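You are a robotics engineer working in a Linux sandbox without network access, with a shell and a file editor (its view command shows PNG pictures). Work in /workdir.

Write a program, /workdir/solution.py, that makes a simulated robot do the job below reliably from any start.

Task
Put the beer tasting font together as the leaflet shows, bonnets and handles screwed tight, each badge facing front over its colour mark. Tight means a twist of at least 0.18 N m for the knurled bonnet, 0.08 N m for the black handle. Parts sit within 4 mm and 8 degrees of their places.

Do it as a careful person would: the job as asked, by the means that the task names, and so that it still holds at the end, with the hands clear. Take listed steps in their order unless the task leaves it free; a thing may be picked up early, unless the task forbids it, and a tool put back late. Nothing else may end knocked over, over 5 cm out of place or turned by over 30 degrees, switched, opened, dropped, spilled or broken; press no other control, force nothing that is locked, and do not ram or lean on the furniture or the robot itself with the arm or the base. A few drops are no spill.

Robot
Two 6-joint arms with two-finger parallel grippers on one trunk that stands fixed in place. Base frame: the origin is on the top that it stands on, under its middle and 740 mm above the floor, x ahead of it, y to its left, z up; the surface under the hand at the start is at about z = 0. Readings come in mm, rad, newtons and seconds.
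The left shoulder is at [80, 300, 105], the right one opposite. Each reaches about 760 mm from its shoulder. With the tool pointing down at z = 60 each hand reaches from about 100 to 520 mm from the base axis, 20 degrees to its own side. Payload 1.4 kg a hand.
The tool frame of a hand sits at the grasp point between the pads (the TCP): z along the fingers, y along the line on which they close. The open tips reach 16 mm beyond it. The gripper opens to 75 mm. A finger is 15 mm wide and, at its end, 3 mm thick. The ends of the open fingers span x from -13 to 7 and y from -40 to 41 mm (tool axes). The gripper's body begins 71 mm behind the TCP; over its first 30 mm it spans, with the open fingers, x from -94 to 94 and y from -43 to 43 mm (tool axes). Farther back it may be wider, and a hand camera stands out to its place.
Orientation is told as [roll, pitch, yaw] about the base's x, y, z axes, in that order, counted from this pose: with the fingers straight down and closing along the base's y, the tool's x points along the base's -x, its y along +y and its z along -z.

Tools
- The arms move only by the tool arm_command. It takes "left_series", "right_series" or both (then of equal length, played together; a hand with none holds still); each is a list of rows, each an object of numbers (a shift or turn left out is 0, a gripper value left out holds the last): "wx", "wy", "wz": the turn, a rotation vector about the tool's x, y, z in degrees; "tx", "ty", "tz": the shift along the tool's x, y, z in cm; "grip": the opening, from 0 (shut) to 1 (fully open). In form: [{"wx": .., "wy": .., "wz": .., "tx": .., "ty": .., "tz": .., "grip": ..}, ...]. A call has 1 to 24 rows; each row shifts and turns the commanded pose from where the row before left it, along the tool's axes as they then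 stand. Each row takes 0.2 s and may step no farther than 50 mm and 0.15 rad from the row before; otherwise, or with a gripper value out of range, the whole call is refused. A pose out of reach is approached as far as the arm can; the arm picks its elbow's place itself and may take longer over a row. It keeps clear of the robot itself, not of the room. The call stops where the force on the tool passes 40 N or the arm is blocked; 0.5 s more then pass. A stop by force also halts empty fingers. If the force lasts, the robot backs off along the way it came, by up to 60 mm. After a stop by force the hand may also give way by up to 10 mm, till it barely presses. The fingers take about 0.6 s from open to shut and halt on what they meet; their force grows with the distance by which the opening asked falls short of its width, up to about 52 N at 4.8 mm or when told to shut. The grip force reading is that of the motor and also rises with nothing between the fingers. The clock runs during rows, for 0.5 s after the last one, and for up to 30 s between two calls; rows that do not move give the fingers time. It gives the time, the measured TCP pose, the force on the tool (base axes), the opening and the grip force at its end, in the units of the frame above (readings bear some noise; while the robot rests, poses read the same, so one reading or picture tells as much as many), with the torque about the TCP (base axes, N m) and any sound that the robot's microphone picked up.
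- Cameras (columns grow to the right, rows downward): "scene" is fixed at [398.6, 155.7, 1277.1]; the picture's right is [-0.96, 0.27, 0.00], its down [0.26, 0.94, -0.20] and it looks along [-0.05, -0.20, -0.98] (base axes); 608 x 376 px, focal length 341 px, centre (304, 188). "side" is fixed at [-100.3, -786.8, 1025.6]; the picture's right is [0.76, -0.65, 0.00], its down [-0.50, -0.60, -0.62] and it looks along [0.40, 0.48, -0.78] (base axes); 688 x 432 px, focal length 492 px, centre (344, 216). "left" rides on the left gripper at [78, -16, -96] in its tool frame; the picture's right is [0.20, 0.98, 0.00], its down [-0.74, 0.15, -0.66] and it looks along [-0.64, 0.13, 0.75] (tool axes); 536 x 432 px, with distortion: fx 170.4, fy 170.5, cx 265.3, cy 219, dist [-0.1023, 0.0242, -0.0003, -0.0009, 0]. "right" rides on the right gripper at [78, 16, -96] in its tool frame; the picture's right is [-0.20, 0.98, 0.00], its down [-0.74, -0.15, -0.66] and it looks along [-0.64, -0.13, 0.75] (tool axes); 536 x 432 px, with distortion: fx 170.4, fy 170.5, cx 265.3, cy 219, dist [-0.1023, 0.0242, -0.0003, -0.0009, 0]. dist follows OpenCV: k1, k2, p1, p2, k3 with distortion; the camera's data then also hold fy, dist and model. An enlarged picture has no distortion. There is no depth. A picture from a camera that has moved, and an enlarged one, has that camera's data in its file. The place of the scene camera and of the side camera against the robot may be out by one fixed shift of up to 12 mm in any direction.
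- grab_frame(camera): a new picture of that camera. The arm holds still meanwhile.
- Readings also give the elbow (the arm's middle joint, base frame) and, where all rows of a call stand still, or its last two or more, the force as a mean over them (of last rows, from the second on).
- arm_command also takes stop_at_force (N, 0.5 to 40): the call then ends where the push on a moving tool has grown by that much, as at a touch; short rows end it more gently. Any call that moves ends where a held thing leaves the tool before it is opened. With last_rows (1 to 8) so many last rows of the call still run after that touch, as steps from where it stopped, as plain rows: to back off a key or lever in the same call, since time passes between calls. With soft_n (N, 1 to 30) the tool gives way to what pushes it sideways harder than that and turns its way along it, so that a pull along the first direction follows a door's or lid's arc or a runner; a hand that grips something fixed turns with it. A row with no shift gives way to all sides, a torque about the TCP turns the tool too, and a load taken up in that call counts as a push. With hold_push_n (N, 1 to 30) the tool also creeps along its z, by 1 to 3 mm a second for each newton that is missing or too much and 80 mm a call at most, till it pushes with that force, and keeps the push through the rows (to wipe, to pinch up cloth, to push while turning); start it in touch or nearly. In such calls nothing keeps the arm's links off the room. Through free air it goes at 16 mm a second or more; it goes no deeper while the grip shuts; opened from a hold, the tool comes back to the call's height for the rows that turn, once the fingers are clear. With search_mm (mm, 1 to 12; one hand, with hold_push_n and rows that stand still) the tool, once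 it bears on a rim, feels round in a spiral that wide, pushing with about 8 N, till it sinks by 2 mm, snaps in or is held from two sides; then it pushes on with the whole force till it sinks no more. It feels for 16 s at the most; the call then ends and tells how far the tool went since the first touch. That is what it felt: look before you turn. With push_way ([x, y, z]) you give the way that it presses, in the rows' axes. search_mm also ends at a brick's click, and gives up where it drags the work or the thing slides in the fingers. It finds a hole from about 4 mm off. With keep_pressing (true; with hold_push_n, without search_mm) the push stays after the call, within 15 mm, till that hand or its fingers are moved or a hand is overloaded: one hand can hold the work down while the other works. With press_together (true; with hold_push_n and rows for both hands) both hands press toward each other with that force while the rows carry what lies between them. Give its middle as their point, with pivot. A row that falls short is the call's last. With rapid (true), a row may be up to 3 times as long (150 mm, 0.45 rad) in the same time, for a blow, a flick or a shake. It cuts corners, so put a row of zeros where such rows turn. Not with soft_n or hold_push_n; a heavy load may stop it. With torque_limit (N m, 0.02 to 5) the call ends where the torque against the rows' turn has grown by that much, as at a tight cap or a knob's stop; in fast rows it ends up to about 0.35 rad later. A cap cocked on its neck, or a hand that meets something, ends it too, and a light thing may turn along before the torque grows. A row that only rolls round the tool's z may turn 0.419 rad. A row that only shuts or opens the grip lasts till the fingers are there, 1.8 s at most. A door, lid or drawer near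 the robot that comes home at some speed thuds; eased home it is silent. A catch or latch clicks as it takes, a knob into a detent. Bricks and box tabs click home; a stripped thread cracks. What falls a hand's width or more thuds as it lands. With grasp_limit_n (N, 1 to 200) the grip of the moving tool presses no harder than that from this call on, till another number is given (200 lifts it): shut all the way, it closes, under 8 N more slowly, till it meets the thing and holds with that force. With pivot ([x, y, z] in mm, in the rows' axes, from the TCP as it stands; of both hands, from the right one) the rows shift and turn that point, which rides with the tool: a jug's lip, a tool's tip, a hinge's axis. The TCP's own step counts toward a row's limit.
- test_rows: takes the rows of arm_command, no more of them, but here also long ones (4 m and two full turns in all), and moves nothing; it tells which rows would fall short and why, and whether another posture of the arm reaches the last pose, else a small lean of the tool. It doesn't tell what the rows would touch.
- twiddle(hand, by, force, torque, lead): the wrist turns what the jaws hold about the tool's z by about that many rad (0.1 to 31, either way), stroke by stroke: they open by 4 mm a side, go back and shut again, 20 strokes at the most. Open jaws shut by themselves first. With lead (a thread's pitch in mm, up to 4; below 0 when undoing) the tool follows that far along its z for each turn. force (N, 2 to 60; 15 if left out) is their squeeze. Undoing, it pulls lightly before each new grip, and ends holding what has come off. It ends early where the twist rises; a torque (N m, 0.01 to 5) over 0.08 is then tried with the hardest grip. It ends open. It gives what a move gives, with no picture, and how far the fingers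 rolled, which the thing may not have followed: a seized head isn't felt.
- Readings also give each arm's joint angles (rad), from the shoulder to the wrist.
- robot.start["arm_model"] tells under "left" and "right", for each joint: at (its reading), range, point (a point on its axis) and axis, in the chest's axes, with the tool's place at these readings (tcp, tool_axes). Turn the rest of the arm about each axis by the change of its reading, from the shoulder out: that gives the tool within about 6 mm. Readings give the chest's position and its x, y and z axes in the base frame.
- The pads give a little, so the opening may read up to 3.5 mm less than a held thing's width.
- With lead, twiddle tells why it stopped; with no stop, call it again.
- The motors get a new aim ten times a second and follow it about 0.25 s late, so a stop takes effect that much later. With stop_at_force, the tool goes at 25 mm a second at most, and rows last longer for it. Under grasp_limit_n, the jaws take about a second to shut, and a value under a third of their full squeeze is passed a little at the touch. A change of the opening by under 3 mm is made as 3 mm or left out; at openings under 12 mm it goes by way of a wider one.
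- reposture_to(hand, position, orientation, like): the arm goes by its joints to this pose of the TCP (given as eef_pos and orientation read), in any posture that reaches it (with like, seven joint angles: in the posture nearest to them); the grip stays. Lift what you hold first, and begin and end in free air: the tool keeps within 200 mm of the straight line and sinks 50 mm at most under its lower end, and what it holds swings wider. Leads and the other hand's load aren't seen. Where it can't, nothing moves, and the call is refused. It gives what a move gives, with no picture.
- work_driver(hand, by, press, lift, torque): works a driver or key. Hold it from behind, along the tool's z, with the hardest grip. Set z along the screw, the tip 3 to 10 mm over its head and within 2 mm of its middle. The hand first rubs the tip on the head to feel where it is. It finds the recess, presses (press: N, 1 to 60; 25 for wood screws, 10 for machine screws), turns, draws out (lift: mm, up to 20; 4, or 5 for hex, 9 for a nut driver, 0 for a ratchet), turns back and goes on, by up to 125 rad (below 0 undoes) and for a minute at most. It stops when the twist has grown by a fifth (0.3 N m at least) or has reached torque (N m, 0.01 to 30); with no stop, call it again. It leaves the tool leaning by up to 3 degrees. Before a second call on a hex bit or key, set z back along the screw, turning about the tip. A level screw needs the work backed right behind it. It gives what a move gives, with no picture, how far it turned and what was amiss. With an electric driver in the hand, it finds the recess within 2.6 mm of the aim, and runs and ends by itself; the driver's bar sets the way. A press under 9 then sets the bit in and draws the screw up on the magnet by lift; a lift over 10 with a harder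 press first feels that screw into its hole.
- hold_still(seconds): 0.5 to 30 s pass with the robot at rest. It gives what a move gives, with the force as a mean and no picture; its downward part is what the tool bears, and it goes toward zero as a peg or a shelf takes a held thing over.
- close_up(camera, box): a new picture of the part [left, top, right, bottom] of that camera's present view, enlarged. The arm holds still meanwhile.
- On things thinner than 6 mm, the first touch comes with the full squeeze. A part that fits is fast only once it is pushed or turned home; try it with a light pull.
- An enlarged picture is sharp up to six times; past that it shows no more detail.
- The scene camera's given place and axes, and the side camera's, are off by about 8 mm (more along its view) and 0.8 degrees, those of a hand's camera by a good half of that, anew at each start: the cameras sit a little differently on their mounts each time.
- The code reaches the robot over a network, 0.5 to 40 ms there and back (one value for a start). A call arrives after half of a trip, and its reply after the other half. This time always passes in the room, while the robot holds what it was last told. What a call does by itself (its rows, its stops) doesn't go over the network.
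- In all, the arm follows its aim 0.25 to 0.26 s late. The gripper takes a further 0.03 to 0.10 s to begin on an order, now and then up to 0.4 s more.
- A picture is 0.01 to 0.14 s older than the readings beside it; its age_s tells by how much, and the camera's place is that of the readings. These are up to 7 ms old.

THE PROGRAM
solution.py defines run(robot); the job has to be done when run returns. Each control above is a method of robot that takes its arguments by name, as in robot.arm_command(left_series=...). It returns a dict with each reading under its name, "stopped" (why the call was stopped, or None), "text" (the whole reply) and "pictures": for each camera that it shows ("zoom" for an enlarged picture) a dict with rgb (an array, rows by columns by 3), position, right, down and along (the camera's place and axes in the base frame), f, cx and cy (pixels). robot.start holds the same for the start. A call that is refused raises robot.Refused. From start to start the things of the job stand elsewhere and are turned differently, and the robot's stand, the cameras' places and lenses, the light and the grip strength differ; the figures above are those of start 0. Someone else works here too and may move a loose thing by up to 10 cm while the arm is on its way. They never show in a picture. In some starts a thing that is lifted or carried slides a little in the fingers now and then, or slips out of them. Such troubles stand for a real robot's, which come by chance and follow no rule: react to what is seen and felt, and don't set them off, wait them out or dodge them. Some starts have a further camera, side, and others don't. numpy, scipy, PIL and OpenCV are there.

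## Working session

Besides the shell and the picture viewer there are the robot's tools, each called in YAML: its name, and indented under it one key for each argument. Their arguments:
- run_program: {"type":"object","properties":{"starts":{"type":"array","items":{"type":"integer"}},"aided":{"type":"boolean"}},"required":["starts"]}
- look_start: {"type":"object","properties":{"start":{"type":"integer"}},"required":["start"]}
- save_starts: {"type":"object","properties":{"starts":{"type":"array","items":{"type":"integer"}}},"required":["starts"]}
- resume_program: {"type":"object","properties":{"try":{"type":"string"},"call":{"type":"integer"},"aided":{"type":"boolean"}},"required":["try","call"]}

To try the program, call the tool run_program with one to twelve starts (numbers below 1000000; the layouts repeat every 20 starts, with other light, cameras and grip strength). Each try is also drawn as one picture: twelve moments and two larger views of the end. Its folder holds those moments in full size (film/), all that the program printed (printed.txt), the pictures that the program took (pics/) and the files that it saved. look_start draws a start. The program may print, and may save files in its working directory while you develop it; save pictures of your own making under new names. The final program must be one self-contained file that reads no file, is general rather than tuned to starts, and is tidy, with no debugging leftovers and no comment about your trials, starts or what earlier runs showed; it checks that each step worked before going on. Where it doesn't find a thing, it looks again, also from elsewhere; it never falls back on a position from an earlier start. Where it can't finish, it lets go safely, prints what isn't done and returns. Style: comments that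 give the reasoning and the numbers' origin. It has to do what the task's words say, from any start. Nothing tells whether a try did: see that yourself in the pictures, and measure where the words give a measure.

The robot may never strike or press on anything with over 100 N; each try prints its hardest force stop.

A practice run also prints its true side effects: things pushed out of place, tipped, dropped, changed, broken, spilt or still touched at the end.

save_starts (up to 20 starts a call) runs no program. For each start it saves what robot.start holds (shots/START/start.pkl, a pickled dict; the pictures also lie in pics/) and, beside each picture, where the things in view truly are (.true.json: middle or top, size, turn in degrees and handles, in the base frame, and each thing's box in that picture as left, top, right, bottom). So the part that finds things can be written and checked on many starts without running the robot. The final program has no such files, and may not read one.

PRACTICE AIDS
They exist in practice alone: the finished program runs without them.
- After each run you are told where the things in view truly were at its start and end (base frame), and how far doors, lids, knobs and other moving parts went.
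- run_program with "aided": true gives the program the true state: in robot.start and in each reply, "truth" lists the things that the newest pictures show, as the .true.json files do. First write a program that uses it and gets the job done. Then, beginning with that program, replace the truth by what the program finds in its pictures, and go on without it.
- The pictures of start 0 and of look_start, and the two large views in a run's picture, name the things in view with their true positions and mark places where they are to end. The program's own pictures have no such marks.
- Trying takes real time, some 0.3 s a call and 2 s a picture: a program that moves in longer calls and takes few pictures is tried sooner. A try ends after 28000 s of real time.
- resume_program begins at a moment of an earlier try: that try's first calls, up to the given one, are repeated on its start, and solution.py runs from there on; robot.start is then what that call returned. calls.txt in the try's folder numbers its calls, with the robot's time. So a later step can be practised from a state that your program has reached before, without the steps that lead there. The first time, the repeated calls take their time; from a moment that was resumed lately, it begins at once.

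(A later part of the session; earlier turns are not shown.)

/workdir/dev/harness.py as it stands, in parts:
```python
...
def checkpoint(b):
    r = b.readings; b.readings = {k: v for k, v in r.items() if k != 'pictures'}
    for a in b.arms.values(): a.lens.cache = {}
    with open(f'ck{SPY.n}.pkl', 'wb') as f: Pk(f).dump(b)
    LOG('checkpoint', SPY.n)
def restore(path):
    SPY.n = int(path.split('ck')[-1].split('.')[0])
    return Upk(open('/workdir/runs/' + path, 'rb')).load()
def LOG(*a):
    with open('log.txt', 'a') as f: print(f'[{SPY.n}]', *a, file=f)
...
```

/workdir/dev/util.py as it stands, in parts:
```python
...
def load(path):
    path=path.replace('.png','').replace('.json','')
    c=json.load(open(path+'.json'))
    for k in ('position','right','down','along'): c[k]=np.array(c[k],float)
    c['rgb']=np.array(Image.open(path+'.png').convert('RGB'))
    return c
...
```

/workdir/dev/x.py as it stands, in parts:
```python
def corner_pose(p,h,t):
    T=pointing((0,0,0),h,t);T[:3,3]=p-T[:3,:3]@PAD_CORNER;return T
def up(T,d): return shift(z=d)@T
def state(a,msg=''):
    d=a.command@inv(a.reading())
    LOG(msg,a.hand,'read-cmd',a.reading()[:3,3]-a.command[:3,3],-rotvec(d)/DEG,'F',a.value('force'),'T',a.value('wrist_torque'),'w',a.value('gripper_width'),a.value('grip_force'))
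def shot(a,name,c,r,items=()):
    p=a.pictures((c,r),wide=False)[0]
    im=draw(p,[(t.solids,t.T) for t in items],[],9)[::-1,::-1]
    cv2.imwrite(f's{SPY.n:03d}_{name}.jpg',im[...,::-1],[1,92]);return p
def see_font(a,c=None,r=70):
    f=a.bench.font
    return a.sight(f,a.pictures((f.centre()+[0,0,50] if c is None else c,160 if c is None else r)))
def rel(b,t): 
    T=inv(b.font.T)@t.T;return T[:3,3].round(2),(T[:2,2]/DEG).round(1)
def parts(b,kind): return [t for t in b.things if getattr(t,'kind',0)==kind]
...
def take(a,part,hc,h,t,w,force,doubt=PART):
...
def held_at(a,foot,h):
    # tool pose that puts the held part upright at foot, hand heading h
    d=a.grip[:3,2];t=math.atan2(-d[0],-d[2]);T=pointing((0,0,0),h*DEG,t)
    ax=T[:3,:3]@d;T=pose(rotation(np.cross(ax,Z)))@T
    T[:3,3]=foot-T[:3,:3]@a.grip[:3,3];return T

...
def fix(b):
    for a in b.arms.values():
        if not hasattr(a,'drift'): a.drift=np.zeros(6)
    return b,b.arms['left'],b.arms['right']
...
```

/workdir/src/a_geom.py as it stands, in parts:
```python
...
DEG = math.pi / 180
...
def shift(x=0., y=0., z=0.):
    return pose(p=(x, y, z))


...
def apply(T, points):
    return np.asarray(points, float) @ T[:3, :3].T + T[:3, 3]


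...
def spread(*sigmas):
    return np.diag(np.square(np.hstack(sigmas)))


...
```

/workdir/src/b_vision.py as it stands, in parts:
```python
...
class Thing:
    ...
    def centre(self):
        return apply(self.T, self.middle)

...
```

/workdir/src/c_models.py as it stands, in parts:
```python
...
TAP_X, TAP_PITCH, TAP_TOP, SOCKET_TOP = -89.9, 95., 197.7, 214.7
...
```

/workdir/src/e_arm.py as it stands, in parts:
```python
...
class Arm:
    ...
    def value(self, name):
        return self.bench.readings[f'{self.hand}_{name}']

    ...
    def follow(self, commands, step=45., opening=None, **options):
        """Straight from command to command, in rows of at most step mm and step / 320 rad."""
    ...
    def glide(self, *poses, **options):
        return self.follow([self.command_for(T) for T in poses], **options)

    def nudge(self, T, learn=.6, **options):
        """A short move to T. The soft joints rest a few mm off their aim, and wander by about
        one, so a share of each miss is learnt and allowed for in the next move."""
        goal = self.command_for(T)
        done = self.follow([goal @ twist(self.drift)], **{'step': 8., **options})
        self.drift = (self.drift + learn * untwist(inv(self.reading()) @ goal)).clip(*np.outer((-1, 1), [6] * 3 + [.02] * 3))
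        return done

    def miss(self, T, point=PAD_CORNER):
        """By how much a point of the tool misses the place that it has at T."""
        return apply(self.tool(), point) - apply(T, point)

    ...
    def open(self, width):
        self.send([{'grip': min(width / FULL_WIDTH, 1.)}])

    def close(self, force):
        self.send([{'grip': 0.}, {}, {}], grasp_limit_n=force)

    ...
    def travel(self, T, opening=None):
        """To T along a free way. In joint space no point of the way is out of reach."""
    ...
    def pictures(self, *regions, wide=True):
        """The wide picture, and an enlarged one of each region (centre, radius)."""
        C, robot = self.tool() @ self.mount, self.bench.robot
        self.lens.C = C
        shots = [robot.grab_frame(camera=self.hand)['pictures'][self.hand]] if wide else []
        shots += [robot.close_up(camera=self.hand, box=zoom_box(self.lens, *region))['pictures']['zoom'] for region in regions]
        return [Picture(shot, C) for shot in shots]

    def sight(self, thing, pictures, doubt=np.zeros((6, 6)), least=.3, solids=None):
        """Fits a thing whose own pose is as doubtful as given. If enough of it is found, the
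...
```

```bash
cd /workdir; cat src/e_arm.py src/f_bench.py
```

```text
# ======================================================================== the arms

class Arm:
    """One arm with its camera. Poses given to it and by it are true poses in the world, which
    is the base frame as it is tied to the font."""

    def __init__(self, bench, hand):
        self.bench, self.hand, self.posture = bench, hand, Posture(hand)
        self.command = self.reading()
        self.lens = Picture(bench.robot.start['pictures'][hand])
        self.mount = inv(self.reading()) @ self.lens.C
        self.held, self.grip, self.drift = None, None, np.zeros(6)

    # -------------------------------------------------------------------- readings
    def value(self, name):
        return self.bench.readings[f'{self.hand}_{name}']

    def reading(self):
        R = Rotation.from_euler('xyz', self.value('orientation')).as_matrix()
        return pose(R, self.value('eef_pos')) @ FINGERS_DOWN

    def joints(self):
        return solve_joints(self.hand, self.reading())

    def tool(self):
        return self.posture.tool(self.joints())

    def width(self):
        return max(self.value('gripper_width'), 0.)

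    def body(self, margin=2.):
        """The hand, and the arm's links, as things that hide others or are in their way."""
        points = apply(self.posture.base(), chain(self.hand, self.joints())[0])
        points[0, 2] = 0
        links = [Rod(a, b, 42 + margin, weight=0) for a, b in zip(points[:4], points[1:5])]
        links += [Ball(p, 52 + margin, weight=0) for p in points[1:5]]
        eye = self.mount[:3, 3]
        camera = [Ball(eye + [14, 0, -17], 21, weight=0), Rod(eye + [7, 0, -15], (-13, 0, -122), 8, weight=0)]
        return [Thing('hand', hand_solids(self.width(), margin) + camera, (0, 0, -90), 150, self.tool()),
                Thing('arm', links, points[2], 480, np.eye(4))]

    # -------------------------------------------------------------------- moving
    def send(self, rows, **options):
        """Returns whether all rows ran. Otherwise the command goes on from where the tool is."""
        for k in range(0, len(rows), 24):
            reply = self.bench.robot.arm_command(**{self.hand + '_series': rows[k:k + 24]}, **options)
            self.bench.readings = reply
            if reply['stopped']:
                break
        if self.held:
            self.held.T = self.tool() @ self.grip
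        distance, angle = apart(self.command, self.reading())
        if reply['stopped'] or distance > 20 or angle > .1:
            self.command = self.reading()
            return False
        return True

    def follow(self, commands, step=45., opening=None, **options):
        """Straight from command to command, in rows of at most step mm and step / 320 rad."""
        rows = []
        for goal in commands:
            distance, angle = apart(self.command, goal)
            count = max(1, math.ceil(max(distance, angle * 320) / step))
            for left in range(count, 0, -1):
                ahead = between(self.command, goal, 1 / left)
                x = untwist(inv(self.command) @ ahead) * ([.1] * 3 + [1 / DEG] * 3)
                rows.append(dict(zip(('tx', 'ty', 'tz', 'wx', 'wy', 'wz'), x.tolist())))
                self.command = ahead
        if opening is not None:
            rows[0]['grip'] = min(opening / FULL_WIDTH, 1.)
        return self.send(rows, **options)

    def command_for(self, T):
        return chain(self.hand, self.posture.joints(T))[2]

    def glide(self, *poses, **options):
        return self.follow([self.command_for(T) for T in poses], **options)

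    def nudge(self, T, learn=.6, **options):
        """A short move to T. The soft joints rest a few mm off their aim, and wander by about
        one, so a share of each miss is learnt and allowed for in the next move."""
        goal = self.command_for(T)
        done = self.follow([goal @ twist(self.drift)], **{'step': 8., **options})
        self.drift = (self.drift + learn * untwist(inv(self.reading()) @ goal)).clip(*np.outer((-1, 1), [6] * 3 + [.02] * 3))
        return done

    def miss(self, T, point=PAD_CORNER):
        """By how much a point of the tool misses the place that it has at T."""
        return apply(self.tool(), point) - apply(T, point)

    def settle(self, T, within=.5, point=PAD_CORNER, tries=8):
        """Nudges till the point is so near its place sideways; height is half as critical."""
        for _ in range(tries):
            if np.linalg.norm(self.miss(T, point) * [1, 1, .5]) < within:
                break
            self.nudge(T)

    def open(self, width):
        self.send([{'grip': min(width / FULL_WIDTH, 1.)}])

    def close(self, force):
        self.send([{'grip': 0.}, {}, {}], grasp_limit_n=force)

    # -------------------------------------------------------------------- planning
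    def clearances(self, joints, width=None, ignore=(), load=None):
        """Room (mm) that is left at each set of joint readings, beyond a margin that grows
        from nothing at the fingertips to 8 mm. load is a held part with its pose in the hand."""
        balls = hand_balls(self.width() if width is None else width, self.mount[:3, 3])
        balls[:, 3] += np.minimum(.15 * np.hypot(*(balls[:, :3] - PAD_CORNER)[:, ::2].T), 8)
        part, grip = load or (self.held, self.grip)
        if part:
            corners = part_outline(part)
            balls = np.vstack([balls, np.column_stack([apply(grip, corners[:, :3]), corners[:, 3]])])
        base, points, room = self.posture.base(), [], []
        for q in joints:
            links, _, T = chain(self.hand, self.posture.bent(q))
            forearm = links[2] + np.outer((.4, .7, 1), links[3] - links[2])
            points.append(apply(base, np.vstack([apply(T @ twist(self.posture.x[Posture.TOOL]), balls[:, :3]), forearm])))
            # The robot refuses to bring the camera near the arm's own foot and upper link.
            own = [Rod(links[0] * [1, 1, 0], links[0] + 40 * Z, 100), Rod(links[1], links[2], 95)]
            room.append(min(rod.distance(apply(T, self.mount[None, :3, 3]))[0] for rod in own))
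        radii = np.tile(np.r_[balls[:, 3], 55, 55, 55], len(joints))
        points = np.concatenate(points)
        free = points[:, 2] - radii
        for thing in self.bench.obstacles(self):
            near = np.flatnonzero(np.linalg.norm(points - thing.centre(), axis=1) - radii < thing.radius + 25)
            if len(near) and thing is not part and thing not in ignore:
                local = apply(inv(thing.T), points[near])
                free[near] = np.minimum(free[near], np.min([s.distance(local) for s in thing.solids], 0) - radii[near])
        return np.minimum(free.reshape(len(joints), -1).min(1), room).clip(max=25)

    def route(self, goal, width):
        """Joint readings to pass on the way to goal: straight, or by one or two random detours."""
        start = self.joints()
        ends = self.clearances([start, goal], width)

        def free(a, b):
            way = joint_steps(a, b, 20)
            # Near a tight end the way may be as tight as that end, elsewhere it has 10 mm to spare.
            from_ends = np.abs(way[:, None] - [start, goal]).max(2) * 400
            return (self.clearances(way, width) > (np.minimum(ends, 10) - 1 + .05 * from_ends).min(1).clip(max=10)).all()

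        if free(start, goal):
            return [goal]
        random = np.random.default_rng(0)
        lift = np.array([0, -.35, .1, 0, 0, 0])
        reached = {0: [], 1: []}
        for attempt in range(120):
            size = .15 + attempt / 150
            middle = start + (goal - start) * random.choice((0, .5, 1)) + lift * size * 2
            via = (middle + random.normal(0, size, 6) * [.5, .6, .6, .8, .8, .8]).clip(*(JOINT_RANGE + [.08, -.08]).T)
            if self.clearances([via], width)[0] < 15:
                continue
            sides = [side for side, end in enumerate((start, goal)) if free(end, via)]
            if len(sides) == 2:
                return [via, goal]
            for side in sides:
                reached[side].append(via)
                for other in reached[1 - side][-3:]:
                    if free(via, other):
                        return [other, via, goal] if side else [via, other, goal]
        raise Failed(f'no free way for the {self.hand} arm')

    def travel(self, T, opening=None):
        """To T along a free way. In joint space no point of the way is out of reach."""
        goal, self.drift = self.posture.joints(T), np.zeros(6)
        for _ in range(3):
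            stops = [self.joints()] + self.route(goal, max(self.width(), opening or 0))
            way = np.vstack([joint_steps(a, b, 40) for a, b in zip(stops, stops[1:])])
            if self.follow([chain(self.hand, q)[2] for q in way], step=49, opening=opening):
                return
        raise Failed(f'the {self.hand} arm is stopped on its way')

    # -------------------------------------------------------------------- seeing
    def pictures(self, *regions, wide=True):
        """The wide picture, and an enlarged one of each region (centre, radius)."""
        C, robot = self.tool() @ self.mount, self.bench.robot
        self.lens.C = C
        shots = [robot.grab_frame(camera=self.hand)['pictures'][self.hand]] if wide else []
        shots += [robot.close_up(camera=self.hand, box=zoom_box(self.lens, *region))['pictures']['zoom'] for region in regions]
        return [Picture(shot, C) for shot in shots]

    def sight(self, thing, pictures, doubt=np.zeros((6, 6)), least=.3, solids=None):
        """Fits a thing whose own pose is as doubtful as given. If enough of it is found, the
        misfit is shared out between the thing and the arm's errors. Returns whether it was."""
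        rate = -adjoint(inv(thing.T)) @ self.posture.move_to(self.joints()) * (thing is not self.held)
        C = self.tool() @ self.mount
        for picture in pictures:
            picture.C = C
        prior = rate @ self.posture.cov @ rate.T + doubt + spread([.2] * 3, [.001] * 3)
        fit = search([(p, solids or thing.solids) for p in pictures], thing.T, prior, self.bench.blockers(thing))
        self.bench.note(self.hand, thing, pictures, fit)
        if fit.score < least or fit.hits < 25:
            return False
        self.posture.learn(rate, prior, fit.x, fit.cov)
        self.bench.put(thing, thing.T @ twist(doubt @ np.linalg.solve(prior, fit.x)))
        C = thing.T @ inv(fit.T) @ C
        for picture in pictures:
            picture.C = C
        for arm in self.bench.arms.values():
            if arm.held is thing:
                arm.grip = inv(arm.tool()) @ thing.T
            elif arm.held:
                arm.held.T = arm.tool() @ arm.grip
        return True


def joint_steps(a, b, step):
    """Joint readings from a (left out) to b that move the tool by about step mm each."""
    turn_rate = np.abs([b[0] - a[0], (b - a)[1:4].sum(), b[4] - a[4], b[5] - a[5]])
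    count = max(np.linalg.norm((b - a) * [480, 480, 380, 240, 170, 100]), 320 * np.linalg.norm(turn_rate)) / step
    return np.linspace(a, b, math.ceil(count + 1e-9) + 1)[1:]


def part_outline(part):
    """Points with radii that cover a part."""
    if part.kind in ('tray', 'grid'):
        return np.array([(x, y, z, 0) for x in np.linspace(-135, 135, 19) for y in (-28, 0, 28) for z in (0, part.height)])
    if part.kind == 'badge':
        return np.array([(0, 25 * math.sin(a), 47 + 25 * math.cos(a), 4) for a in np.arange(12) * 30 * DEG] + [(0, 0, 8, 8)])
    r = {'pin': 7, 'washer': 10.5, 'bonnet': 15.6, 'handle': 13}[part.kind]
    return np.array([(r * math.cos(a), r * math.sin(a), z, 0) for a in np.arange(8) * 45 * DEG
                     for z in np.linspace(0, part.height, part.height // 15 + 2)])


def zoom_box(lens, centre, radius):
    """The part of a camera's view that holds a ball; enlarging gains nothing beyond six times."""
    point = apply(inv(lens.C), centre)
    uv = lens.pixels(point + radius * np.vstack([across(unit(point)), -np.array(across(unit(point)))]))
    half = lens.size * np.clip((np.ptp(uv, axis=0) / lens.size).max(), 1 / 6, 1) / 2
    middle = np.clip(lens.pixels(point), half, lens.size - half)
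    return [int(v) for v in np.r_[middle - half, middle + half].round()]


# ======================================================================== the bench

class Bench:
    """What is known of the work place."""

    def __init__(self, robot):
        self.robot, self.readings = robot, robot.start
        self.things, self.font = [], None
        self.cameras = {name: Picture(data).C for name, data in robot.start['pictures'].items() if name not in SIDE}
        self.arms = {hand: Arm(self, hand) for hand in SIDE}
        # The scene camera's pole stands on the base frame's origin.
        self.fixtures = [Thing('pole', [upright(0, 0, 0, 900, 60)], (0, 0, 300), 400, np.eye(4))]

    def other(self, arm):
        return self.arms['left' if arm.hand == 'right' else 'right']

    def obstacles(self, arm):
        return self.things + self.fixtures + self.other(arm).body(margin=35)

    def blockers(self, thing):
        return [t for t in self.things if t is not thing] + [t for arm in self.arms.values() for t in arm.body()]

    def put(self, thing, T):
        """Corrects a thing's pose, and with a board that of the parts on it."""
        for part in self.things:
            if getattr(part, 'board', None) is thing:
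                part.T = T @ inv(thing.T) @ part.T
        thing.T = T
        if thing not in self.things:
            self.things.append(thing)

    def overview(self):
        """From each fixed camera, the wide picture and three enlarged ones that cover the table."""
        views = {}
        for name, C in self.cameras.items():
            wide = Picture(self.robot.grab_frame(camera=name)['pictures'][name], C)
            boxes = [zoom_box(wide, (370, y, 30), 290) for y in (300, -130, -540)]
            views[name] = [wide] + [Picture(self.robot.close_up(camera=name, box=box)['pictures']['zoom'], C) for box in boxes]
        return views

    def note(self, *what):
        pass


def park_pose(hand):
    """Out at the side, where the arm hides nothing from the fixed cameras."""
    return pointing((40, 610 * SIDE[hand], 190), 94 * DEG * SIDE[hand], 25 * DEG)


def calibrate(arm):
    """Finds the hand camera's true place from the fingers, which it sees against the bare table
    between the arms."""
    s = SIDE[arm.hand]
    arm.travel(pointing((150, 100 * s, 130), -75 * DEG * s))
    pictures, widths = [], []
    for width in (75, 45, 19, 0):
        arm.open(width)
        pictures += arm.pictures((apply(arm.tool(), (0, 0, -15)), 52), wide=False)
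        widths.append(arm.width())
    arm.mount, score = find_mount(pictures, widths, arm.mount)
    return score
```

```bash
cd /workdir; cat src/g_find.py dev/harness.py dev/x.py dev/off.py
```

```text
# ======================================================================== finding things

class TopView:
    """Pictures from one camera laid onto the level plane at height z, in cells of CELL mm.
    Colours are relative to the table's, which fills most of the area that the arms reach."""

    CELL, CORNER, SIZE = 2.5, np.array([40., -900.]), (272, 624)

    def __init__(self, pictures, z, blockers):
        cells = self.CORNER + self.CELL * np.indices(self.SIZE).transpose(1, 2, 0)
        points, eye = np.dstack([cells, np.full(self.SIZE, z)]), pictures[0].C[:3, 3]
        self.rgb, self.seen = np.zeros(points.shape, np.float32), np.zeros(self.SIZE, bool)
        for picture in pictures:
            local = apply(inv(picture.C), points)
            shown = picture.shows(local)
            image = picture.blurred(.7)
            layer = cv2.remap(image, picture.pixels(local).astype(np.float32), None, cv2.INTER_LINEAR)
            both = shown & self.seen
            gain = np.median((self.rgb[both] + 1) / (layer[both] + 1), axis=0) if both.any() else 1
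            self.rgb[shown], self.seen = (layer * gain)[shown], self.seen | shown
        sights = (points[::2, ::2] - eye).reshape(-1, 3)
        hidden = np.any([thing.hides(eye, sights) for thing in blockers], 0).reshape(-1, self.SIZE[1] // 2)
        self.seen &= cv2.dilate(np.kron(hidden, np.ones((2, 2))), np.ones((3, 3))) == 0
        self.rgb = np.where(self.seen[..., None], self.rgb / np.median(self.rgb[self.seen], axis=0), 1)

    def warmth(self):
        return (self.rgb[..., 0] - self.rgb[..., 2]) / (self.rgb.sum(2) + .5)

    def darkness(self):
        return -np.log(self.rgb.max(2).clip(.25, 1.1))

    def stripes(self):
        grey = np.log(self.rgb.mean(2) + .2)
        return np.abs(grey - cv2.GaussianBlur(grey, (0, 0), 1.5))

    def patches(self, feature, length, width, count):
        """Level poses of the rectangles in which the feature most exceeds that all round them."""
        step = min(.3, .35 * width / length, 20 / length)
        yaws = np.linspace(0, math.pi, round(math.pi / step), endpoint=False)
        offsets = lattice(*[(math.hypot(length, width) / 2 + 12, self.CELL)] * 2)
        side, scores = math.isqrt(len(offsets)), []
        layers = np.dstack([feature * self.seen, self.seen]).astype(np.float32)
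        for yaw in yaws:
            beyond = (np.abs(offsets @ rotation(yaw * Z)[:2, :2]) - [length / 2, width / 2]).max(1).reshape(side, side)
            inner, outer = (cv2.filter2D(layers, -1, mask / mask.sum(), borderType=cv2.BORDER_CONSTANT)
                            for mask in (beyond < 0, (beyond > 2) & (beyond < 12)))
            scores.append((inner[..., 0] / (inner[..., 1] + .1) - outer[..., 0] / (outer[..., 1] + .01))
                          * np.sqrt(outer[..., 1].clip(0)))
        best, turned_by, found = np.max(scores, 0), yaws[np.argmax(scores, 0)], []
        for _ in range(count):
            cell = np.unravel_index(best.argmax(), self.SIZE)
            found.append(flat(*(self.CORNER + self.CELL * np.array(cell)), turned_by[cell]))
            cv2.circle(best, (int(cell[1]), int(cell[0])), round(.6 * max(width, length / 2) / self.CELL), -9, -1)
        return found


# What tells a thing from above: a feature, and the height, length and width of its patch.
SIGNS = {'font': (TopView.warmth, 170, 264, 53), 'parts board': (TopView.warmth, 10, 219, 129),
         'handle board': (TopView.warmth, 10, 219, 129), 'tray': (TopView.darkness, 20, 269, 55),
         'grid': (TopView.stripes, 14, 270, 56), 'handle': (TopView.darkness, 16, 60, 24)}
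LEVEL_DOUBT = spread(7, 7, 2, .004, .004, .05)


def most_central(pictures, point):
    return min(pictures[1:] or pictures, key=lambda p: np.abs(p.pixels(apply(inv(p.C), point)) / p.size - .5).max())


def candidates(bench, thing, pictures, count):
    feature, z, length, width = SIGNS[getattr(thing, 'kind', thing.name)]
    view = TopView(pictures, z, bench.blockers(thing))
    return view.patches(feature(view), length, width, count)


def facing_robot(T):
    return T if T[0, 0] > 0 else T @ turn(Z, math.pi)


def find_font(bench, views):
    """The font defines the world; the fixed cameras' poses are corrected to agree with it."""
    font = font_model()
    for camera, pictures in list(views.items()):
        trials = [facing_robot(T @ turn(Z, math.pi / 2)) for T in candidates(bench, font, pictures, 2)]
        fits = [search([(most_central(pictures, T[:3, 3]), font.solids)], T, spread(9, 9, 12, .012, .012, .04),
                       bench.blockers(font)) for T in (trials if font.T is None else [font.T])]
        fit = max(fits, key=lambda fit: fit.hits)
        bench.note(camera, font, [most_central(pictures, fit.T[:3, 3])], fit)
        if fit.score < .35:
            del bench.cameras[camera], views[camera]
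            continue
        if font.T is None:
            font.T = flat(*fit.T[:2, 3], yaw_of(fit.T))
        bench.cameras[camera][:] = font.T @ inv(fit.T) @ bench.cameras[camera]
    if font.T is None:
        raise Failed('the font is not to be seen')
    bench.font = font
    bench.put(font, font.T)


def find_leaflets(bench, views):
    """The two cards stand behind the work. They matter only as things not to knock over."""
    fits = [(search([(pictures[0], card.solids) for pictures in views.values()], flat(580, y, yaw),
                    spread(45, 60, 5, .01, .01, .07), bench.blockers(card), keep=1), card)
            for card in map(leaflet_model, (420, 297)) for y in (-550, -350, -100, 150, 350) for yaw in (-.2, 0, .2)]
    while fits:
        fit, card = max(fits, key=lambda pair: pair[0].hits * pair[0].score)
        card.T = flat(*fit.T[:2, 3], yaw_of(fit.T))
        bench.note('scene', card, views['scene'][:1], fit)
        bench.things.append(card)
        fits = [(f, c) for f, c in fits if c is not card and abs(f.T[1, 3] - fit.T[1, 3]) > 340]


def find(bench, thing, views, telltales=()):
    """Looks for a board, the tray or the grid on the table. Returns whether it was found."""
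    fits = []
    for pictures in views.values():
        for T in candidates(bench, thing, pictures, 3):
            if all(math.dist(T[:2, 3], other.centre()[:2]) > 70 for other in bench.things if other is not thing):
                shown = [(most_central(p, T[:3, 3]), thing.solids + list(telltales)) for p in views.values()]
                fits.append((search(shown, facing_robot(T), LEVEL_DOUBT, bench.blockers(thing), keep=2), shown))
    if not fits:
        return False
    fit, shown = max(fits, key=lambda pair: pair[0].hits * pair[0].score ** 2)
    bench.note('scene', thing, [p for p, _ in shown], fit)
    if fit.score < .45:
        return False
    bench.put(thing, flat(*fit.T[:2, 3], yaw_of(fit.T)))
    return True


def survey(bench):
    for arm in bench.arms.values():
        start, s = arm.tool()[:3, 3], SIDE[arm.hand]
        # The hands start over the low things; back and outward leads away from the font.
        arm.glide(pointing(start + [-50, 25 * s, 35], 0, 12 * DEG),
                  pointing((200, 520 * s, 185), 55 * DEG * s, 20 * DEG), park_pose(arm.hand))
    views = bench.overview()
    find_font(bench, views)
    find_leaflets(bench, views)
    washers = [Ring((x, 0, 23), Z, 10.45, WHITE, 3.) for x in (-75, 0, 75)]
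    for thing, telltales in ((parts_board_model(), washers), (handle_board_model(), ()),
                             (part_model('tray'), ()), (part_model('grid'), ())):
        if not find(bench, thing, views, telltales):
            raise Failed(f'the {thing.name} is not to be seen')
        for kind, y, z in STORED.get(thing.name, ()):
            for x in (-75, 0, 75):
                part = part_model(kind)
                part.board = thing
                bench.put(part, thing.T @ shift(x, y, z))


# ---------------------------------------------------------------- practice harness (not in the final program)
import pickle, time, traceback, os
np.set_printoptions(precision=2, suppress=True, linewidth=200)
class Spy:
    def __init__(s, robot, n=0):
        s._r, s.n, s.log, s.start, s.Refused, s.truth = robot, n, [], robot.start, robot.Refused, robot.start.get('truth')
    def __getattr__(s, k):
        f = getattr(s._r, k)
        def call(**kw):
            s.n += 1
            r = f(**kw)
            if r.get('truth'): s.truth = r['truth']
            s.log.append((s.n, k, kw, {a: b for a, b in r.items() if a != 'pictures'}))
            if k == 'arm_command' and r['stopped']: LOG('stopped', r['stopped'])
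            return r
        return call
class Pk(pickle.Pickler):
    def persistent_id(s, o):
        if isinstance(o, Spy): return 'robot'
        if isinstance(o, type) and globals().get(o.__name__) is o and o.__module__ == Bench.__module__: return o.__name__
class Upk(pickle.Unpickler):
    def persistent_load(s, k): return SPY if k == 'robot' else globals()[k]
def checkpoint(b):
    r = b.readings; b.readings = {k: v for k, v in r.items() if k != 'pictures'}
    for a in b.arms.values(): a.lens.cache = {}
    with open(f'ck{SPY.n}.pkl', 'wb') as f: Pk(f).dump(b)
    LOG('checkpoint', SPY.n)
def restore(path):
    SPY.n = int(path.split('ck')[-1].split('.')[0])
    return Upk(open('/workdir/runs/' + path, 'rb')).load()
def LOG(*a):
    with open('log.txt', 'a') as f: print(f'[{SPY.n}]', *a, file=f)
def draw(p, items, blockers=(), px=5):
    im = np.ascontiguousarray(p.rgb).copy()
    for solids, T in items:
        E = seen_edges(p, solids, T, blockers, px)
        for (u, v), e in zip(p.pixels(apply(inv(p.C) @ T, E[:, :3])), E):
            cv2.circle(im, (int(u * 16), int(v * 16)), 12, (0, 255, 0) if np.any(e[9:12]) else (255, 0, 255), -1, cv2.LINE_AA, 4)
    return im
NOTES = [0]
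def note(self, camera, thing, pictures, fit):
    NOTES[0] += 1
    LOG('fit', NOTES[0], camera, thing.name, f'{fit.score:.2f} {fit.hits:.0f} x', fit.x[:3], fit.x[3:] / DEG, 'sd', np.sqrt(np.diag(fit.cov))[:3])
    os.makedirs('fits', exist_ok=True)
    bl = self.blockers(thing)
    ims = [draw(p, [(thing.solids, fit.T)], bl) for p in pictures]
    h = max(i.shape[0] for i in ims)
    im = np.hstack([np.pad(i[::-1, ::-1] if camera in SIDE else i, ((0, h - len(i)), (0, 0), (0, 0))) for i in ims])
    cv2.imwrite(f'fits/{NOTES[0]:03d}_{SPY.n}_{camera}_{thing.name.replace(" ", "")}.jpg', im[..., ::-1], [1, 92])
    if KEEP:
        ps = []
        for p in pictures:
            q = Picture.__new__(Picture); q.__dict__ = {**p.__dict__, 'cache': {}, 'C': p.C.copy()}; ps.append(q)
        with open(f'fits/{NOTES[0]:03d}.pkl', 'wb') as f: Pk(f).dump(dict(pictures=ps, thing=thing, T=fit.T, x=fit.x, blockers=bl))
KEEP = True
Bench.note = note
def truth(*names):
    SPY.grab_frame(camera='scene')
    for t in SPY.truth or ():
        if any(n in t['name'] for n in names): LOG('  truth', t['name'], t['centre'], 'yaw', t.get('yaw'), 'tilt', t.get('tilt'), t.get('foot_top_z'))
real_run = globals().get('run')
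def run(robot):
    global SPY
    SPY = Spy(robot)
    try: (globals().get('experiment') or real_run)(SPY)
    except Exception: LOG(traceback.format_exc()); print(traceback.format_exc()[-600:])
    finally: pickle.dump(SPY.log, open('calls.pkl', 'wb'))
def corner_pose(p,h,t):
    T=pointing((0,0,0),h,t);T[:3,3]=p-T[:3,:3]@PAD_CORNER;return T
def up(T,d): return shift(z=d)@T
def state(a,msg=''):
    d=a.command@inv(a.reading())
    LOG(msg,a.hand,'read-cmd',a.reading()[:3,3]-a.command[:3,3],-rotvec(d)/DEG,'F',a.value('force'),'T',a.value('wrist_torque'),'w',a.value('gripper_width'),a.value('grip_force'))
def shot(a,name,c,r,items=()):
    p=a.pictures((c,r),wide=False)[0]
    im=draw(p,[(t.solids,t.T) for t in items],[],9)[::-1,::-1]
    cv2.imwrite(f's{SPY.n:03d}_{name}.jpg',im[...,::-1],[1,92]);return p
def see_font(a,c=None,r=70):
    f=a.bench.font
    return a.sight(f,a.pictures((f.centre()+[0,0,50] if c is None else c,160 if c is None else r)))
def rel(b,t): 
    T=inv(b.font.T)@t.T;return T[:3,3].round(2),(T[:2,2]/DEG).round(1)
def parts(b,kind): return [t for t in b.things if getattr(t,'kind',0)==kind]
PART=spread(1.5,1.5,1,.01,.01,1e-4)
def take(a,part,hc,h,t,w,force,doubt=PART):
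    b=a.bench
    G=lambda:corner_pose(apply(part.T,(0,0,hc)),h*DEG,t*DEG)
    hov=max(35,part.height-hc+12)
    a.travel(up(G(),hov),opening=w)
    ps=a.pictures((part.board.centre(),130),(part.centre(),40))
    a.sight(part.board,ps[:2],spread(3,3,.5,.002,.002,.01) if not hasattr(part.board,'fine') else np.zeros((6,6)));part.board.fine=1
    a.sight(part,ps[2:],doubt)
    a.glide(up(G(),hov));a.nudge(G());settle(a,G(),1)
    a.sight(part,a.pictures((part.centre(),40),wide=False),PART*.1)
    settle(a,G())
    a.close(force);state(a,'closed')
    a.held,a.grip=part,inv(a.tool())@part.T;LOG('grip',a.grip[:3,3])
    a.follow([up(a.command,35)],step=8);state(a,'lifted')
    a.sight(part,a.pictures((part.centre(),40),wide=False),spread(1,1,1,.03,.03,1e-4));LOG('grip',a.grip[:3,3],a.grip[:3,2])
def held_at(a,foot,h):
    # tool pose that puts the held part upright at foot, hand heading h
    d=a.grip[:3,2];t=math.atan2(-d[0],-d[2]);T=pointing((0,0,0),h*DEG,t)
    ax=T[:3,:3]@d;T=pose(rotation(np.cross(ax,Z)))@T
    T[:3,3]=foot-T[:3,:3]@a.grip[:3,3];return T

def settle(a,T,within=.5,point=PAD_CORNER):
    ms=[a.miss(T,point)]
    while np.linalg.norm(ms[-1]*[1,1,.5])>within and len(ms)<9: a.nudge(T);ms.append(a.miss(T,point))
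    LOG('settle',np.array([np.linalg.norm(m*[1,1,.5]) for m in ms]),ms[-1])
def fix(b):
    for a in b.arms.values():
        if not hasattr(a,'drift'): a.drift=np.zeros(6)
    return b,b.arms['left'],b.arms['right']
def release(a,w,d=45):
    a.open(w);p=a.held;a.held=None;p.board=None;a.follow([up(a.command,d)],step=10)
def tr(name,k=0):
    SPY.grab_frame(camera='scene');t=[t for t in SPY.truth if name in t['name'] and t['centre'][2]>150]
    return [(t['centre'],t['yaw'],t['tilt']) for t in t]
def about(T,p,ang): return shift(*p)@turn(Z,ang*DEG)@shift(*-p)@T
exec(open('/workdir/dev/pre2.py').read())
FONTS=[(442,-125),(427,-139),(408,-250),(421,-143),(438,-167),(468,-143),(378,-94),(365,-88),(436,-45),(409,-162),(396,-79),(387,-67),(448,-147),(439,-55),(460,-140),(452,-12),(440,-55),(429,-142),(335,-81),(430,-118)]
class Rb: pass
def fake(k):
    r=Rb();r.start=pickle.load(open(f'/workdir/shots/{k}/start.pkl','rb'));b=Bench(r);b.readings=dict(r.start)
    for h in SIDE: setp(b,h,park_pose(h))
    b.font=font_model();b.put(b.font,flat(*FONTS[k]));return b
def setp(b,h,T):
    b.readings[h+'_eef_pos']=T[:3,3];b.readings[h+'_orientation']=Rotation.from_matrix((T@FINGERS_DOWN)[:3,:3]).as_euler('xyz');b.arms[h].command=T
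class Upk(pickle.Unpickler):
    def persistent_load(s,k): return None if k=='robot' else globals()[k]
def ld(p): return Upk(open(p,'rb')).load()
```

```bash
cd /workdir; for i in 5 6 7 8 9 10; do echo "## e$i"; cat dev/e$i.py; done; ls runs; ls start0/pics; ls shots
```

```text
## e5
def run(robot):
    L=Arm(robot,'left');R=Arm(robot,'right');rng=np.random.default_rng(1)
    P=dict(FP,colr=27,barr=27,barz=164,tz=192,sz1=209,FX=447,FY=-151)
    S=world0(P)+[Rod((0,0,0),(0,0,700),60),Box((520,200,0),(800,700,350)),Box((520,-800,0),(800,-330,350)),Box((250,200,0),(480,450,25))]
    park={'left':tool([230,330,170],-10,20),'right':tool([230,-400,180],10,20)}
    R.go(park['right'])
    for A,s in ((L,1),(R,-1)):
        A.go(tool([180,s*300,170],0,15),tool([150,s*100,110],-s*75,0),rest=1)
        for g in (1,0.6,0.25,0):
            A.send([dict(grip=g),{}])
            zoom(A,(A.T()@[0,0,-15,1])[:3],2.6);A.log[-1]['cal']=1
        A.send([dict(grip=1)]);A.go(tool([200,s*100,200],-s*45,30))
        n=0;t=0
        while n<22 and t<20000:
            t+=1
            p=rng.uniform([180,-330 if s<0 else -260,60],[440,50 if s<0 else 150,300]);T=tool(p,rng.uniform(-75,75),rng.uniform(5,75),rng.uniform(-10,10) if n%3 else 0)
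            if margin(A.h,T)<.08: continue
            c=T@[78,-16*s,-96,1];d=unit(np.array([400,-151,130])-c[:3])
            if d@(T[:3,:3]@unit([-.42,0,.9]))<.8 or np.linalg.norm(np.array([400,-151,130])-c[:3])>380: continue
            if not all(margin(A.h,X)>.05 and clearance(X,75,S)>28 for X in [lerp(A.cmd,T,k) for k in np.linspace(.08,1,12)]): continue
            A.go(T,rest=1);n+=1
            A.shot();A.log[-1]['cmd']=T;zoom(A,[400,-151,130],2.2);A.log[-1]['n']=A.log[-2]['n']=n
        print(n,t)
        A.go(pose(A.cmd[:3,:3],A.cmd[:3,3]+[-40,0,40]),tool([200,s*200,260],-s*20,50),park[A.h])
    pickle.dump(L.log+R.log,open('log.pkl','wb'))
## e6
def aim(h,target,dist,az,tilt,off=8):
    T=tool([0,0,0],az,tilt);d=T[:3,:3]@[-math.sin(math.radians(off)),0,math.cos(math.radians(off))]
    T[:3,3]=np.array(target)-dist*d-T[:3,:3]@[78,-16 if h=='left' else 16,-97];return T
def run(robot):
    L=Arm(robot,'left');R=Arm(robot,'right')
    def Z(A,P,z,tag): zoom(A,P,z);A.log[-1]['tag']=tag;return A.log[-1]
    R.go(tool([270,-400,170],0,15))
    for A,s in ((R,-1),(L,1)):
        A.go(tool([180,s*300,170],0,15),tool([150,s*100,110],-s*75,0),rest=1)
        for g in (1,0.6,0.25,0):
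            A.send([dict(grip=g),{}]);Z(A,(A.T()@[0,0,-15,1])[:3],2.6,'cal')
        A.send([dict(grip=1)]);A.go(tool([200,s*300,170],0,15))
    # handle board
    for T in (tool([200,-400,130],0,30),tool([210,-470,110],25,45),tool([200,-330,110],-20,45),tool([290,-520,130],40,30),tool([290,-400,160],0,10)):
        if T[2,3]==160: R.go(tool([240,-480,170],30,30))
        R.go(T,rest=1);Z(R,[338,-400,30],1.8,'hb');Z(R,[262,-395,45],3.5,'hb')
    for T in (tool([290,-560,120],-20,10),tool([250,-560,70],-30,45),tool([330,-560,110],-70,30),tool([230,-700,60],-10,45)):
        R.go(T,rest=1);Z(R,[372,-618,7],1.5,'grid');Z(R,[325,-725,7],4,'grid')
    R.go(tool([200,-560,170],0,30),tool([200,-300,170],0,30))
    for T in (tool([290,330,130],0,10),tool([220,330,70],20,45),tool([210,470,70],-10,45),tool([300,450,110],-70,30)):
        L.go(T,rest=1);Z(L,[361,325,11],1.5,'tray');Z(L,[275,408,11],4,'tray')
    L.go(tool([230,330,200],-40,40),tool([200,170,150],-85,65),rest=1)
    for T,g in ((tool([170,-150,110],0,0),1),(tool([170,-150,110],-55,0),1),(tool([170,-150,110],85,0),.3),(tool([220,-150,130],10,45),0.3)):
        R.go(T,grip=g,rest=2);L.r=R.r
        c=Z(L,(R.T()@[0,0,-80,1])[:3],3.2,'hand');c['other']=R.T();c['ow']=R.r['right_gripper_width']
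    pickle.dump(L.log+R.log,open('log.pkl','wb'))
## e7
def run(robot):
    b=Bench(robot);out={}
    for h in ('right','left'):
        print(calibrate(b.arms[h]),b.arms[h].mount[:3,3],b.readings['stopped'])
    for cam in ('scene','side'):
        if cam not in robot.start['pictures']: continue
        r=robot.grab_frame(camera=cam);out[cam]=[r['pictures'][cam]];out['truth']=r.get('truth');p=Picture(out[cam][0])
        for y in (330,-130,-560):
            out[cam].append(robot.close_up(camera=cam,box=zoom_box(p,(370,y,30),290))['pictures']['zoom'])
    out['readings']={k:v for k,v in b.readings.items() if k!='pictures'};out['mounts']={h:a.mount for h,a in b.arms.items()}
    import pickle;pickle.dump(out,open('log.pkl','wb'))
## e8
def experiment(robot):
    b=Bench(robot)
    real=b.overview
    def keep():
        v=real();pickle.dump({k:[p.__dict__ for p in ps] for k,ps in v.items()},open('views.pkl','wb'));pickle.dump({k:v for k,v in b.readings.items() if k!='pictures'},open('read.pkl','wb'));return v
    b.overview=keep
    survey(b);del b.overview
    for h in ('right','left'):
        a=b.arms[h];LOG('calib',calibrate(a));a.travel(park_pose(h),opening=75)
    checkpoint(b)
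## e9
def experiment(robot):
    b,L,R=fix(restore('016_start0/ck186.pkl'));L.drift*=0
    tap=apply(b.font.T,(TAP_X,95,TAP_TOP));w=L.held
    def look():
        T=w.T;R.sight(w,R.pictures((w.centre(),25),wide=False),spread(.7,.7,1.5,.02,.02,1e-4));return rel(b,w)
    z=w.T[2,3]
    for s in range(14):
        G=lambda h,dz=0:corner_pose(np.r_[tap[:2],z+3+dz],h*DEG,45*DEG)
        if s:
            L.nudge(G(-5));L.close(20)
        for h in (-35,-65,-95):
            L.glide(*[G(k,-2) for k in np.arange(h+25,h-1,-5)],step=30);LOG(s,h,'miss',L.miss(G(h)),'F',L.value('force'),'T',L.value('wrist_torque'),tr('bonnet'))
        L.open(42);L.held=None
        L.glide(*[G(k,1) for k in np.arange(-87,-4,8)],step=49)
        LOG(look());z=w.T[2,3]
        if s in (1,4,7): checkpoint(b)
    checkpoint(b)
## e10
def experiment(robot):
    b,L,R=fix(restore('012_start0/ck96.pkl'))
    L.follow([shift(-50,50,0)@L.command],step=10);a=L;T0=a.command.copy();q0=solve_joints('left',T0);F=rotation(q0[0]*Z)
    D=[]
    def go(d,**k):
        a.follow([shift(*(F@d))@T0],**k);D.append((d,F.T@(a.reading()[:3,3]-T0[:3,3]),F.T@a.value('force')))
    for v in list(np.arange(0,12,.6))+list(np.arange(12,0,-.6))+list(np.arange(0,12,.6)): go(v*Y)
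    for k in range(6): go(12*Y+(k%2)*.3*Z)
    for k in range(8): go(12*Y+(k%2)*2*Z)
    for k in range(8): go(12*Y+(k%2)*8*Z)
    for k in range(8): go(12*Y+(k%2)*8*Z,step=.8)
    for k in range(6):
        b.readings=robot.hold_still(seconds=1.5);D.append((D[-1][0],F.T@(a.reading()[:3,3]-T0[:3,3]),F.T@a.value('force')))
    pickle.dump(D,open('servo.pkl','wb'))
002_start0
003_start0
004_start0
005_start0
005_start1
005_start2
005_start3
005_start4
005_start6
006_start0
007_start0
008_start0
008_start20
008_start40
008_start60
009_start0
010_start13
010_start14
010_start7
010_start8
011_start0
011_start11
011_start18
011_start7
012_start0
013_start0
014_start0
015_start0
016_start0
017_start0
018_start0
000_left.json
000_left.png
000_right.json
000_right.png
000_scene.json
000_scene.png
000_side.json
000_side.png
0
1
10
11
12
13
14
15
16
17
18
19
2
3
4
5
6
7
8
9
```

View /workdir/start0/pics/000_side.png

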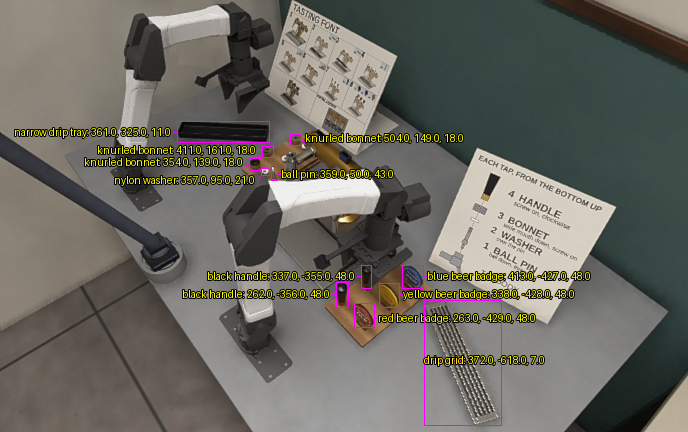

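```bash
cd /workdir; ls runs/018_start0 | head -30; tail -30 runs/018_start0/log.txt | cut -c1-260; cat runs/018_start0/printed.txt | head -20; python - <<'E'
import json
t=json.load(open('/workdir/shots/0/pics/000_scene.true.json'))
for x in (t if isinstance(t,list) else t['things']): print({k:v for k,v in x.items() if k!='box'})
E
nproc
```

```text
calls.pkl
calls.txt
ck206.pkl
ck239.pkl
ck272.pkl
ck338.pkl
film
film.png
fits
log.txt
pics
printed.txt
solution.py
[278] 8 -65 miss [ 1.66 -0.31  0.73] F [-5.2, 2.4, -0.3] T [0.04, -0.14, 0.13] [([355.0, -55.0, 200.0], -107.0, 0)]
[280] 8 -95 miss [ 1.41 -0.51  1.12] F [-5.7, 2.9, 0.4] T [0.02, 0.01, 0.16] [([355.0, -55.0, 200.0], -137.0, 0)]
[283] fit 9 right bonnet 0.49 45 x [ 0.06  0.   -0.28] [-0.1  -0.09 -0.  ] sd [0.51 0.87 0.34]
[283] (array([-89.7 ,  98.6 , 190.03]), array([-0.2,  0.2]))
[287] 9 -35 miss [ 0.26 -0.29  1.74] F [-1.0, 2.8, -0.3] T [-0.12, 0.02, 0.03] [([355.0, -55.0, 200.0], -138.0, 0)]
[289] 9 -65 miss [ 1.33 -0.04  1.48] F [3.0, -3.1, 3.6] T [0.07, 0.23, 0.09] [([355.0, -55.0, 200.0], 168.0, 0)]
[291] 9 -95 miss [ 0.66 -0.88  1.21] F [-5.0, 3.5, 0.0] T [0.05, 0.16, 0.16] [([355.0, -55.0, 200.0], 137.0, 0)]
[294] fit 10 right bonnet 0.49 46 x [ 0.06 -0.02 -0.46] [-0.02  0.04 -0.  ] sd [0.51 0.88 0.34]
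[294] (array([-89.69,  98.57, 189.65]), array([-0.1,  0.1]))
[298] 10 -35 miss [ 1.46 -0.34  2.11] F [2.2, -0.9, 1.3] T [0.14, 0.11, -0.04] [([355.0, -55.0, 200.0], 137.0, 0)]
[300] 10 -65 miss [ 1.93 -0.63  1.02] F [-6.3, 4.7, -0.2] T [-0.12, -0.02, 0.12] [([355.0, -55.0, 200.0], 84.0, 0)]
[302] 10 -95 miss [ 1.  -1.3  1.3] F [-3.3, 1.6, 0.0] T [0.03, 0.13, 0.14] [([355.0, -55.0, 199.0], 54.0, 0)]
[305] fit 11 right bonnet 0.46 33 x [-0.04 -0.1  -0.7 ] [-0.   -0.04  0.  ] sd [0.6  0.88 0.39]
[305] (array([-89.74,  98.57, 189.06]), array([-0.2,  0.1]))
[309] 11 -35 miss [-1.26  0.7  -1.42] F [-3.9, 5.2, -5.7] T [-0.29, 0.0, 0.13] [([355.0, -55.0, 199.0], 30.0, 0)]
[311] 11 -65 miss [ 0.21  1.72 -1.39] F [-2.1, 0.9, -2.3] T [-0.06, 0.17, 0.1] [([355.0, -55.0, 199.0], 1.0, 0)]
[313] 11 -95 miss [ 1.48  1.63 -1.28] F [-6.1, 3.2, -0.1] T [-0.01, 0.11, 0.1] [([355.0, -55.0, 199.0], -30.0, 0)]
[316] fit 12 right bonnet 0.52 49 x [-0.07 -0.03 -0.1 ] [-0.02 -0.05  0.  ] sd [0.5  0.88 0.34]
[316] (array([-89.77,  98.6 , 188.99]), array([-0.2,  0.2]))
[320] 12 -35 miss [ 0.5  -0.44  3.52] F [1.7, -1.8, 2.5] T [0.1, 0.04, 0.0] [([355.0, -55.0, 199.0], -30.0, 0)]
[322] 12 -65 miss [ 1.63 -0.12  2.69] F [0.8, -2.5, 2.2] T [-0.05, 0.03, 0.33] [([355.0, -55.0, 199.0], -73.0, 0)]
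[324] 12 -95 miss [ 1.36 -6.17  2.68] F [-8.5, 3.1, -0.3] T [-0.01, -0.09, 0.36] [([355.0, -55.0, 199.0], -74.0, 0)]
[327] fit 13 right bonnet 0.52 41 x [-0.01 -0.01 -0.15] [-0.12 -0.06  0.  ] sd [0.6  0.89 0.36]
[327] (array([-89.78,  98.61, 188.87]), array([-0.1,  0.3]))
[331] 13 -35 miss [ 0.27 -0.06 -0.37] F [0.6, 1.0, -0.5] T [0.02, 0.0, 0.0] [([355.0, -55.0, 199.0], -74.0, 0)]
[333] 13 -65 miss [ 3.49 -3.52 -0.35] F [-6.0, 2.4, -0.3] T [-0.09, -0.11, 0.34] [([355.0, -55.0, 199.0], -74.0, 0)]
[335] 13 -95 miss [ 1.44 -2.39 -0.16] F [-3.4, 0.8, 0.1] T [0.04, 0.09, 0.34] [([355.0, -55.0, 199.0], -75.0, 0)]
[338] fit 14 right bonnet 0.52 43 x [-0.02  0.01  0.11] [-0.14 -0.03  0.  ] sd [0.58 0.89 0.35]
[338] (array([-89.78,  98.62, 188.97]), array([-0. ,  0.4]))
[338] checkpoint 338
{'name': 'ball pin', 'centre': [359.0, 50.0, 43.0], 'size': [14.0, 14.0, 66.0], 'yaw': -86.0, 'tilt': 0, 'foot_top_z': [10.0, 76.0]}
{'name': 'nylon washer', 'centre': [357.0, 95.0, 21.0], 'size': [21.0, 21.0, 5.0], 'yaw': -86.0, 'tilt': 0, 'foot_top_z': [18.0, 23.0]}
{'name': 'yellow beer badge', 'centre': [338.0, -428.0, 48.0], 'size': [58.0, 8.0, 76.0], 'yaw': -89.0, 'tilt': 0, 'foot_top_z': [10.0, 86.0]}
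{'name': 'ball pin', 'centre': [434.0, 55.0, 43.0], 'size': [14.0, 14.0, 66.0], 'yaw': -86.0, 'tilt': 0, 'foot_top_z': [10.0, 76.0]}
{'name': 'nylon washer', 'centre': [432.0, 100.0, 21.0], 'size': [21.0, 21.0, 5.0], 'yaw': -86.0, 'tilt': 0, 'foot_top_z': [18.0, 23.0]}
{'name': 'blue beer badge', 'centre': [413.0, -427.0, 48.0], 'size': [58.0, 8.0, 76.0], 'yaw': -89.0, 'tilt': 0, 'foot_top_z': [10.0, 86.0]}
{'name': 'ball pin', 'centre': [509.0, 60.0, 43.0], 'size': [14.0, 14.0, 66.0], 'yaw': -86.0, 'tilt': 0, 'foot_top_z': [10.0, 76.0]}
{'name': 'nylon washer', 'centre': [506.0, 105.0, 21.0], 'size': [21.0, 21.0, 5.0], 'yaw': -86.0, 'tilt': 0, 'foot_top_z': [18.0, 23.0]}
{'name': 'red beer badge', 'centre': [263.0, -429.0, 48.0], 'size': [58.0, 8.0, 76.0], 'yaw': -89.0, 'tilt': 0, 'foot_top_z': [10.0, 86.0]}
{'name': 'narrow drip tray', 'centre': [361.0, 325.0, 11.0], 'size': [270.0, 56.0, 22.0], 'yaw': 136.0, 'tilt': 0, 'foot_top_z': [0.0, 22.0]}
{'name': 'drip grid', 'centre': [372.0, -618.0, 7.0], 'size': [270.0, 56.0, 14.0], 'yaw': -114.0, 'tilt': 0, 'foot_top_z': [0.0, 14.0]}
{'name': 'knurled bonnet', 'centre': [354.0, 139.0, 18.0], 'size': [31.0, 31.0, 16.0], 'yaw': -86.0, 'tilt': 0, 'foot_top_z': [10.0, 26.0]}
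{'name': 'black handle', 'centre': [262.0, -356.0, 48.0], 'size': [27.0, 27.0, 75.0], 'yaw': -89.0, 'tilt': 0, 'foot_top_z': [10.0, 85.0]}
{'name': 'knurled bonnet', 'centre': [411.0, 161.0, 18.0], 'size': [31.0, 31.0, 16.0], 'yaw': -167.0, 'tilt': 0, 'foot_top_z': [10.0, 26.0]}
{'name': 'black handle', 'centre': [337.0, -355.0, 48.0], 'size': [27.0, 27.0, 75.0], 'yaw': -89.0, 'tilt': 0, 'foot_top_z': [10.0, 85.0]}
{'name': 'knurled bonnet', 'centre': [504.0, 149.0, 18.0], 'size': [31.0, 31.0, 16.0], 'yaw': -86.0, 'tilt': 0, 'foot_top_z': [10.0, 26.0]}
2
```

```bash
cd /workdir; cat >> dev/x.py <<'E'
def tr(name,cam='scene',z=150):
    SPY.grab_frame(camera=cam);t=[t for t in SPY.truth if name in t['name'] and t['centre'][2]>z]
    return [(t['centre'],t['yaw'],t['tilt']) for t in t]
def snd(b):
    return {k:v for k,v in b.readings.items() if 'sound' in k or 'heard' in k}
E
cat > dev/e11.py <<'E'
def experiment(robot):
    b,L,R=fix(restore('018_start0/ck338.pkl'));L.drift*=0
    tap=apply(b.font.T,(TAP_X,95,TAP_TOP));w=[p for p in parts(b,'bonnet') if p.T[2,3]>100][0]
    w.T=shift(tap[0],tap[1],191);z=191
    G=lambda h,dz=0:corner_pose(np.r_[tap[:2],z+3+dz],h*DEG,45*DEG)
    for force in (30,40,60):
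        L.nudge(G(-5));L.close(force);state(L,'closed')
        for h in (-20,-35,-50):
            L.glide(*[G(k,0) for k in np.arange(h+10,h-1,-5)],step=15);t=b.readings['text'];LOG(force,h,'miss',L.miss(G(h)),'F',L.value('force'),'T',L.value('wrist_torque'),L.value('grip_force'),snd(b),tr('bonnet','right'))
        LOG(t)
        L.open(42);L.held=None
        L.glide(*[G(k,1) for k in np.arange(-45,-4,8)],step=49)
    L.follow([up(L.command,60)],step=15)
    L.travel(corner_pose(tap+[-30,90,70],-75*DEG,70*DEG))
    checkpoint(b)
    hs=parts(b,'handle');part=min(hs,key=lambda p:p.T[0,3])
    take(R,part,52,25,55,50,20)
    shot(R,'held',part.centre(),60,[part])
    foot=np.r_[tap[:2],250]
    R.travel(held_at(R,foot+[0,0,10],45))
    see_font(R,tap,70)
    pin=[p for p in parts(b,'pin') if p.T[2,3]>100][0];LOG('pin',rel(b,pin))
    R.sight(pin,R.pictures((pin.centre()+[0,0,20],40),wide=False),spread(.5,.5,.5,.03,.03,1e-4));LOG('pin',rel(b,pin),tr('pin','left'))
    checkpoint(b)
E
./mk dev/x.py dev/e11.py
```

```text
(no output)
```

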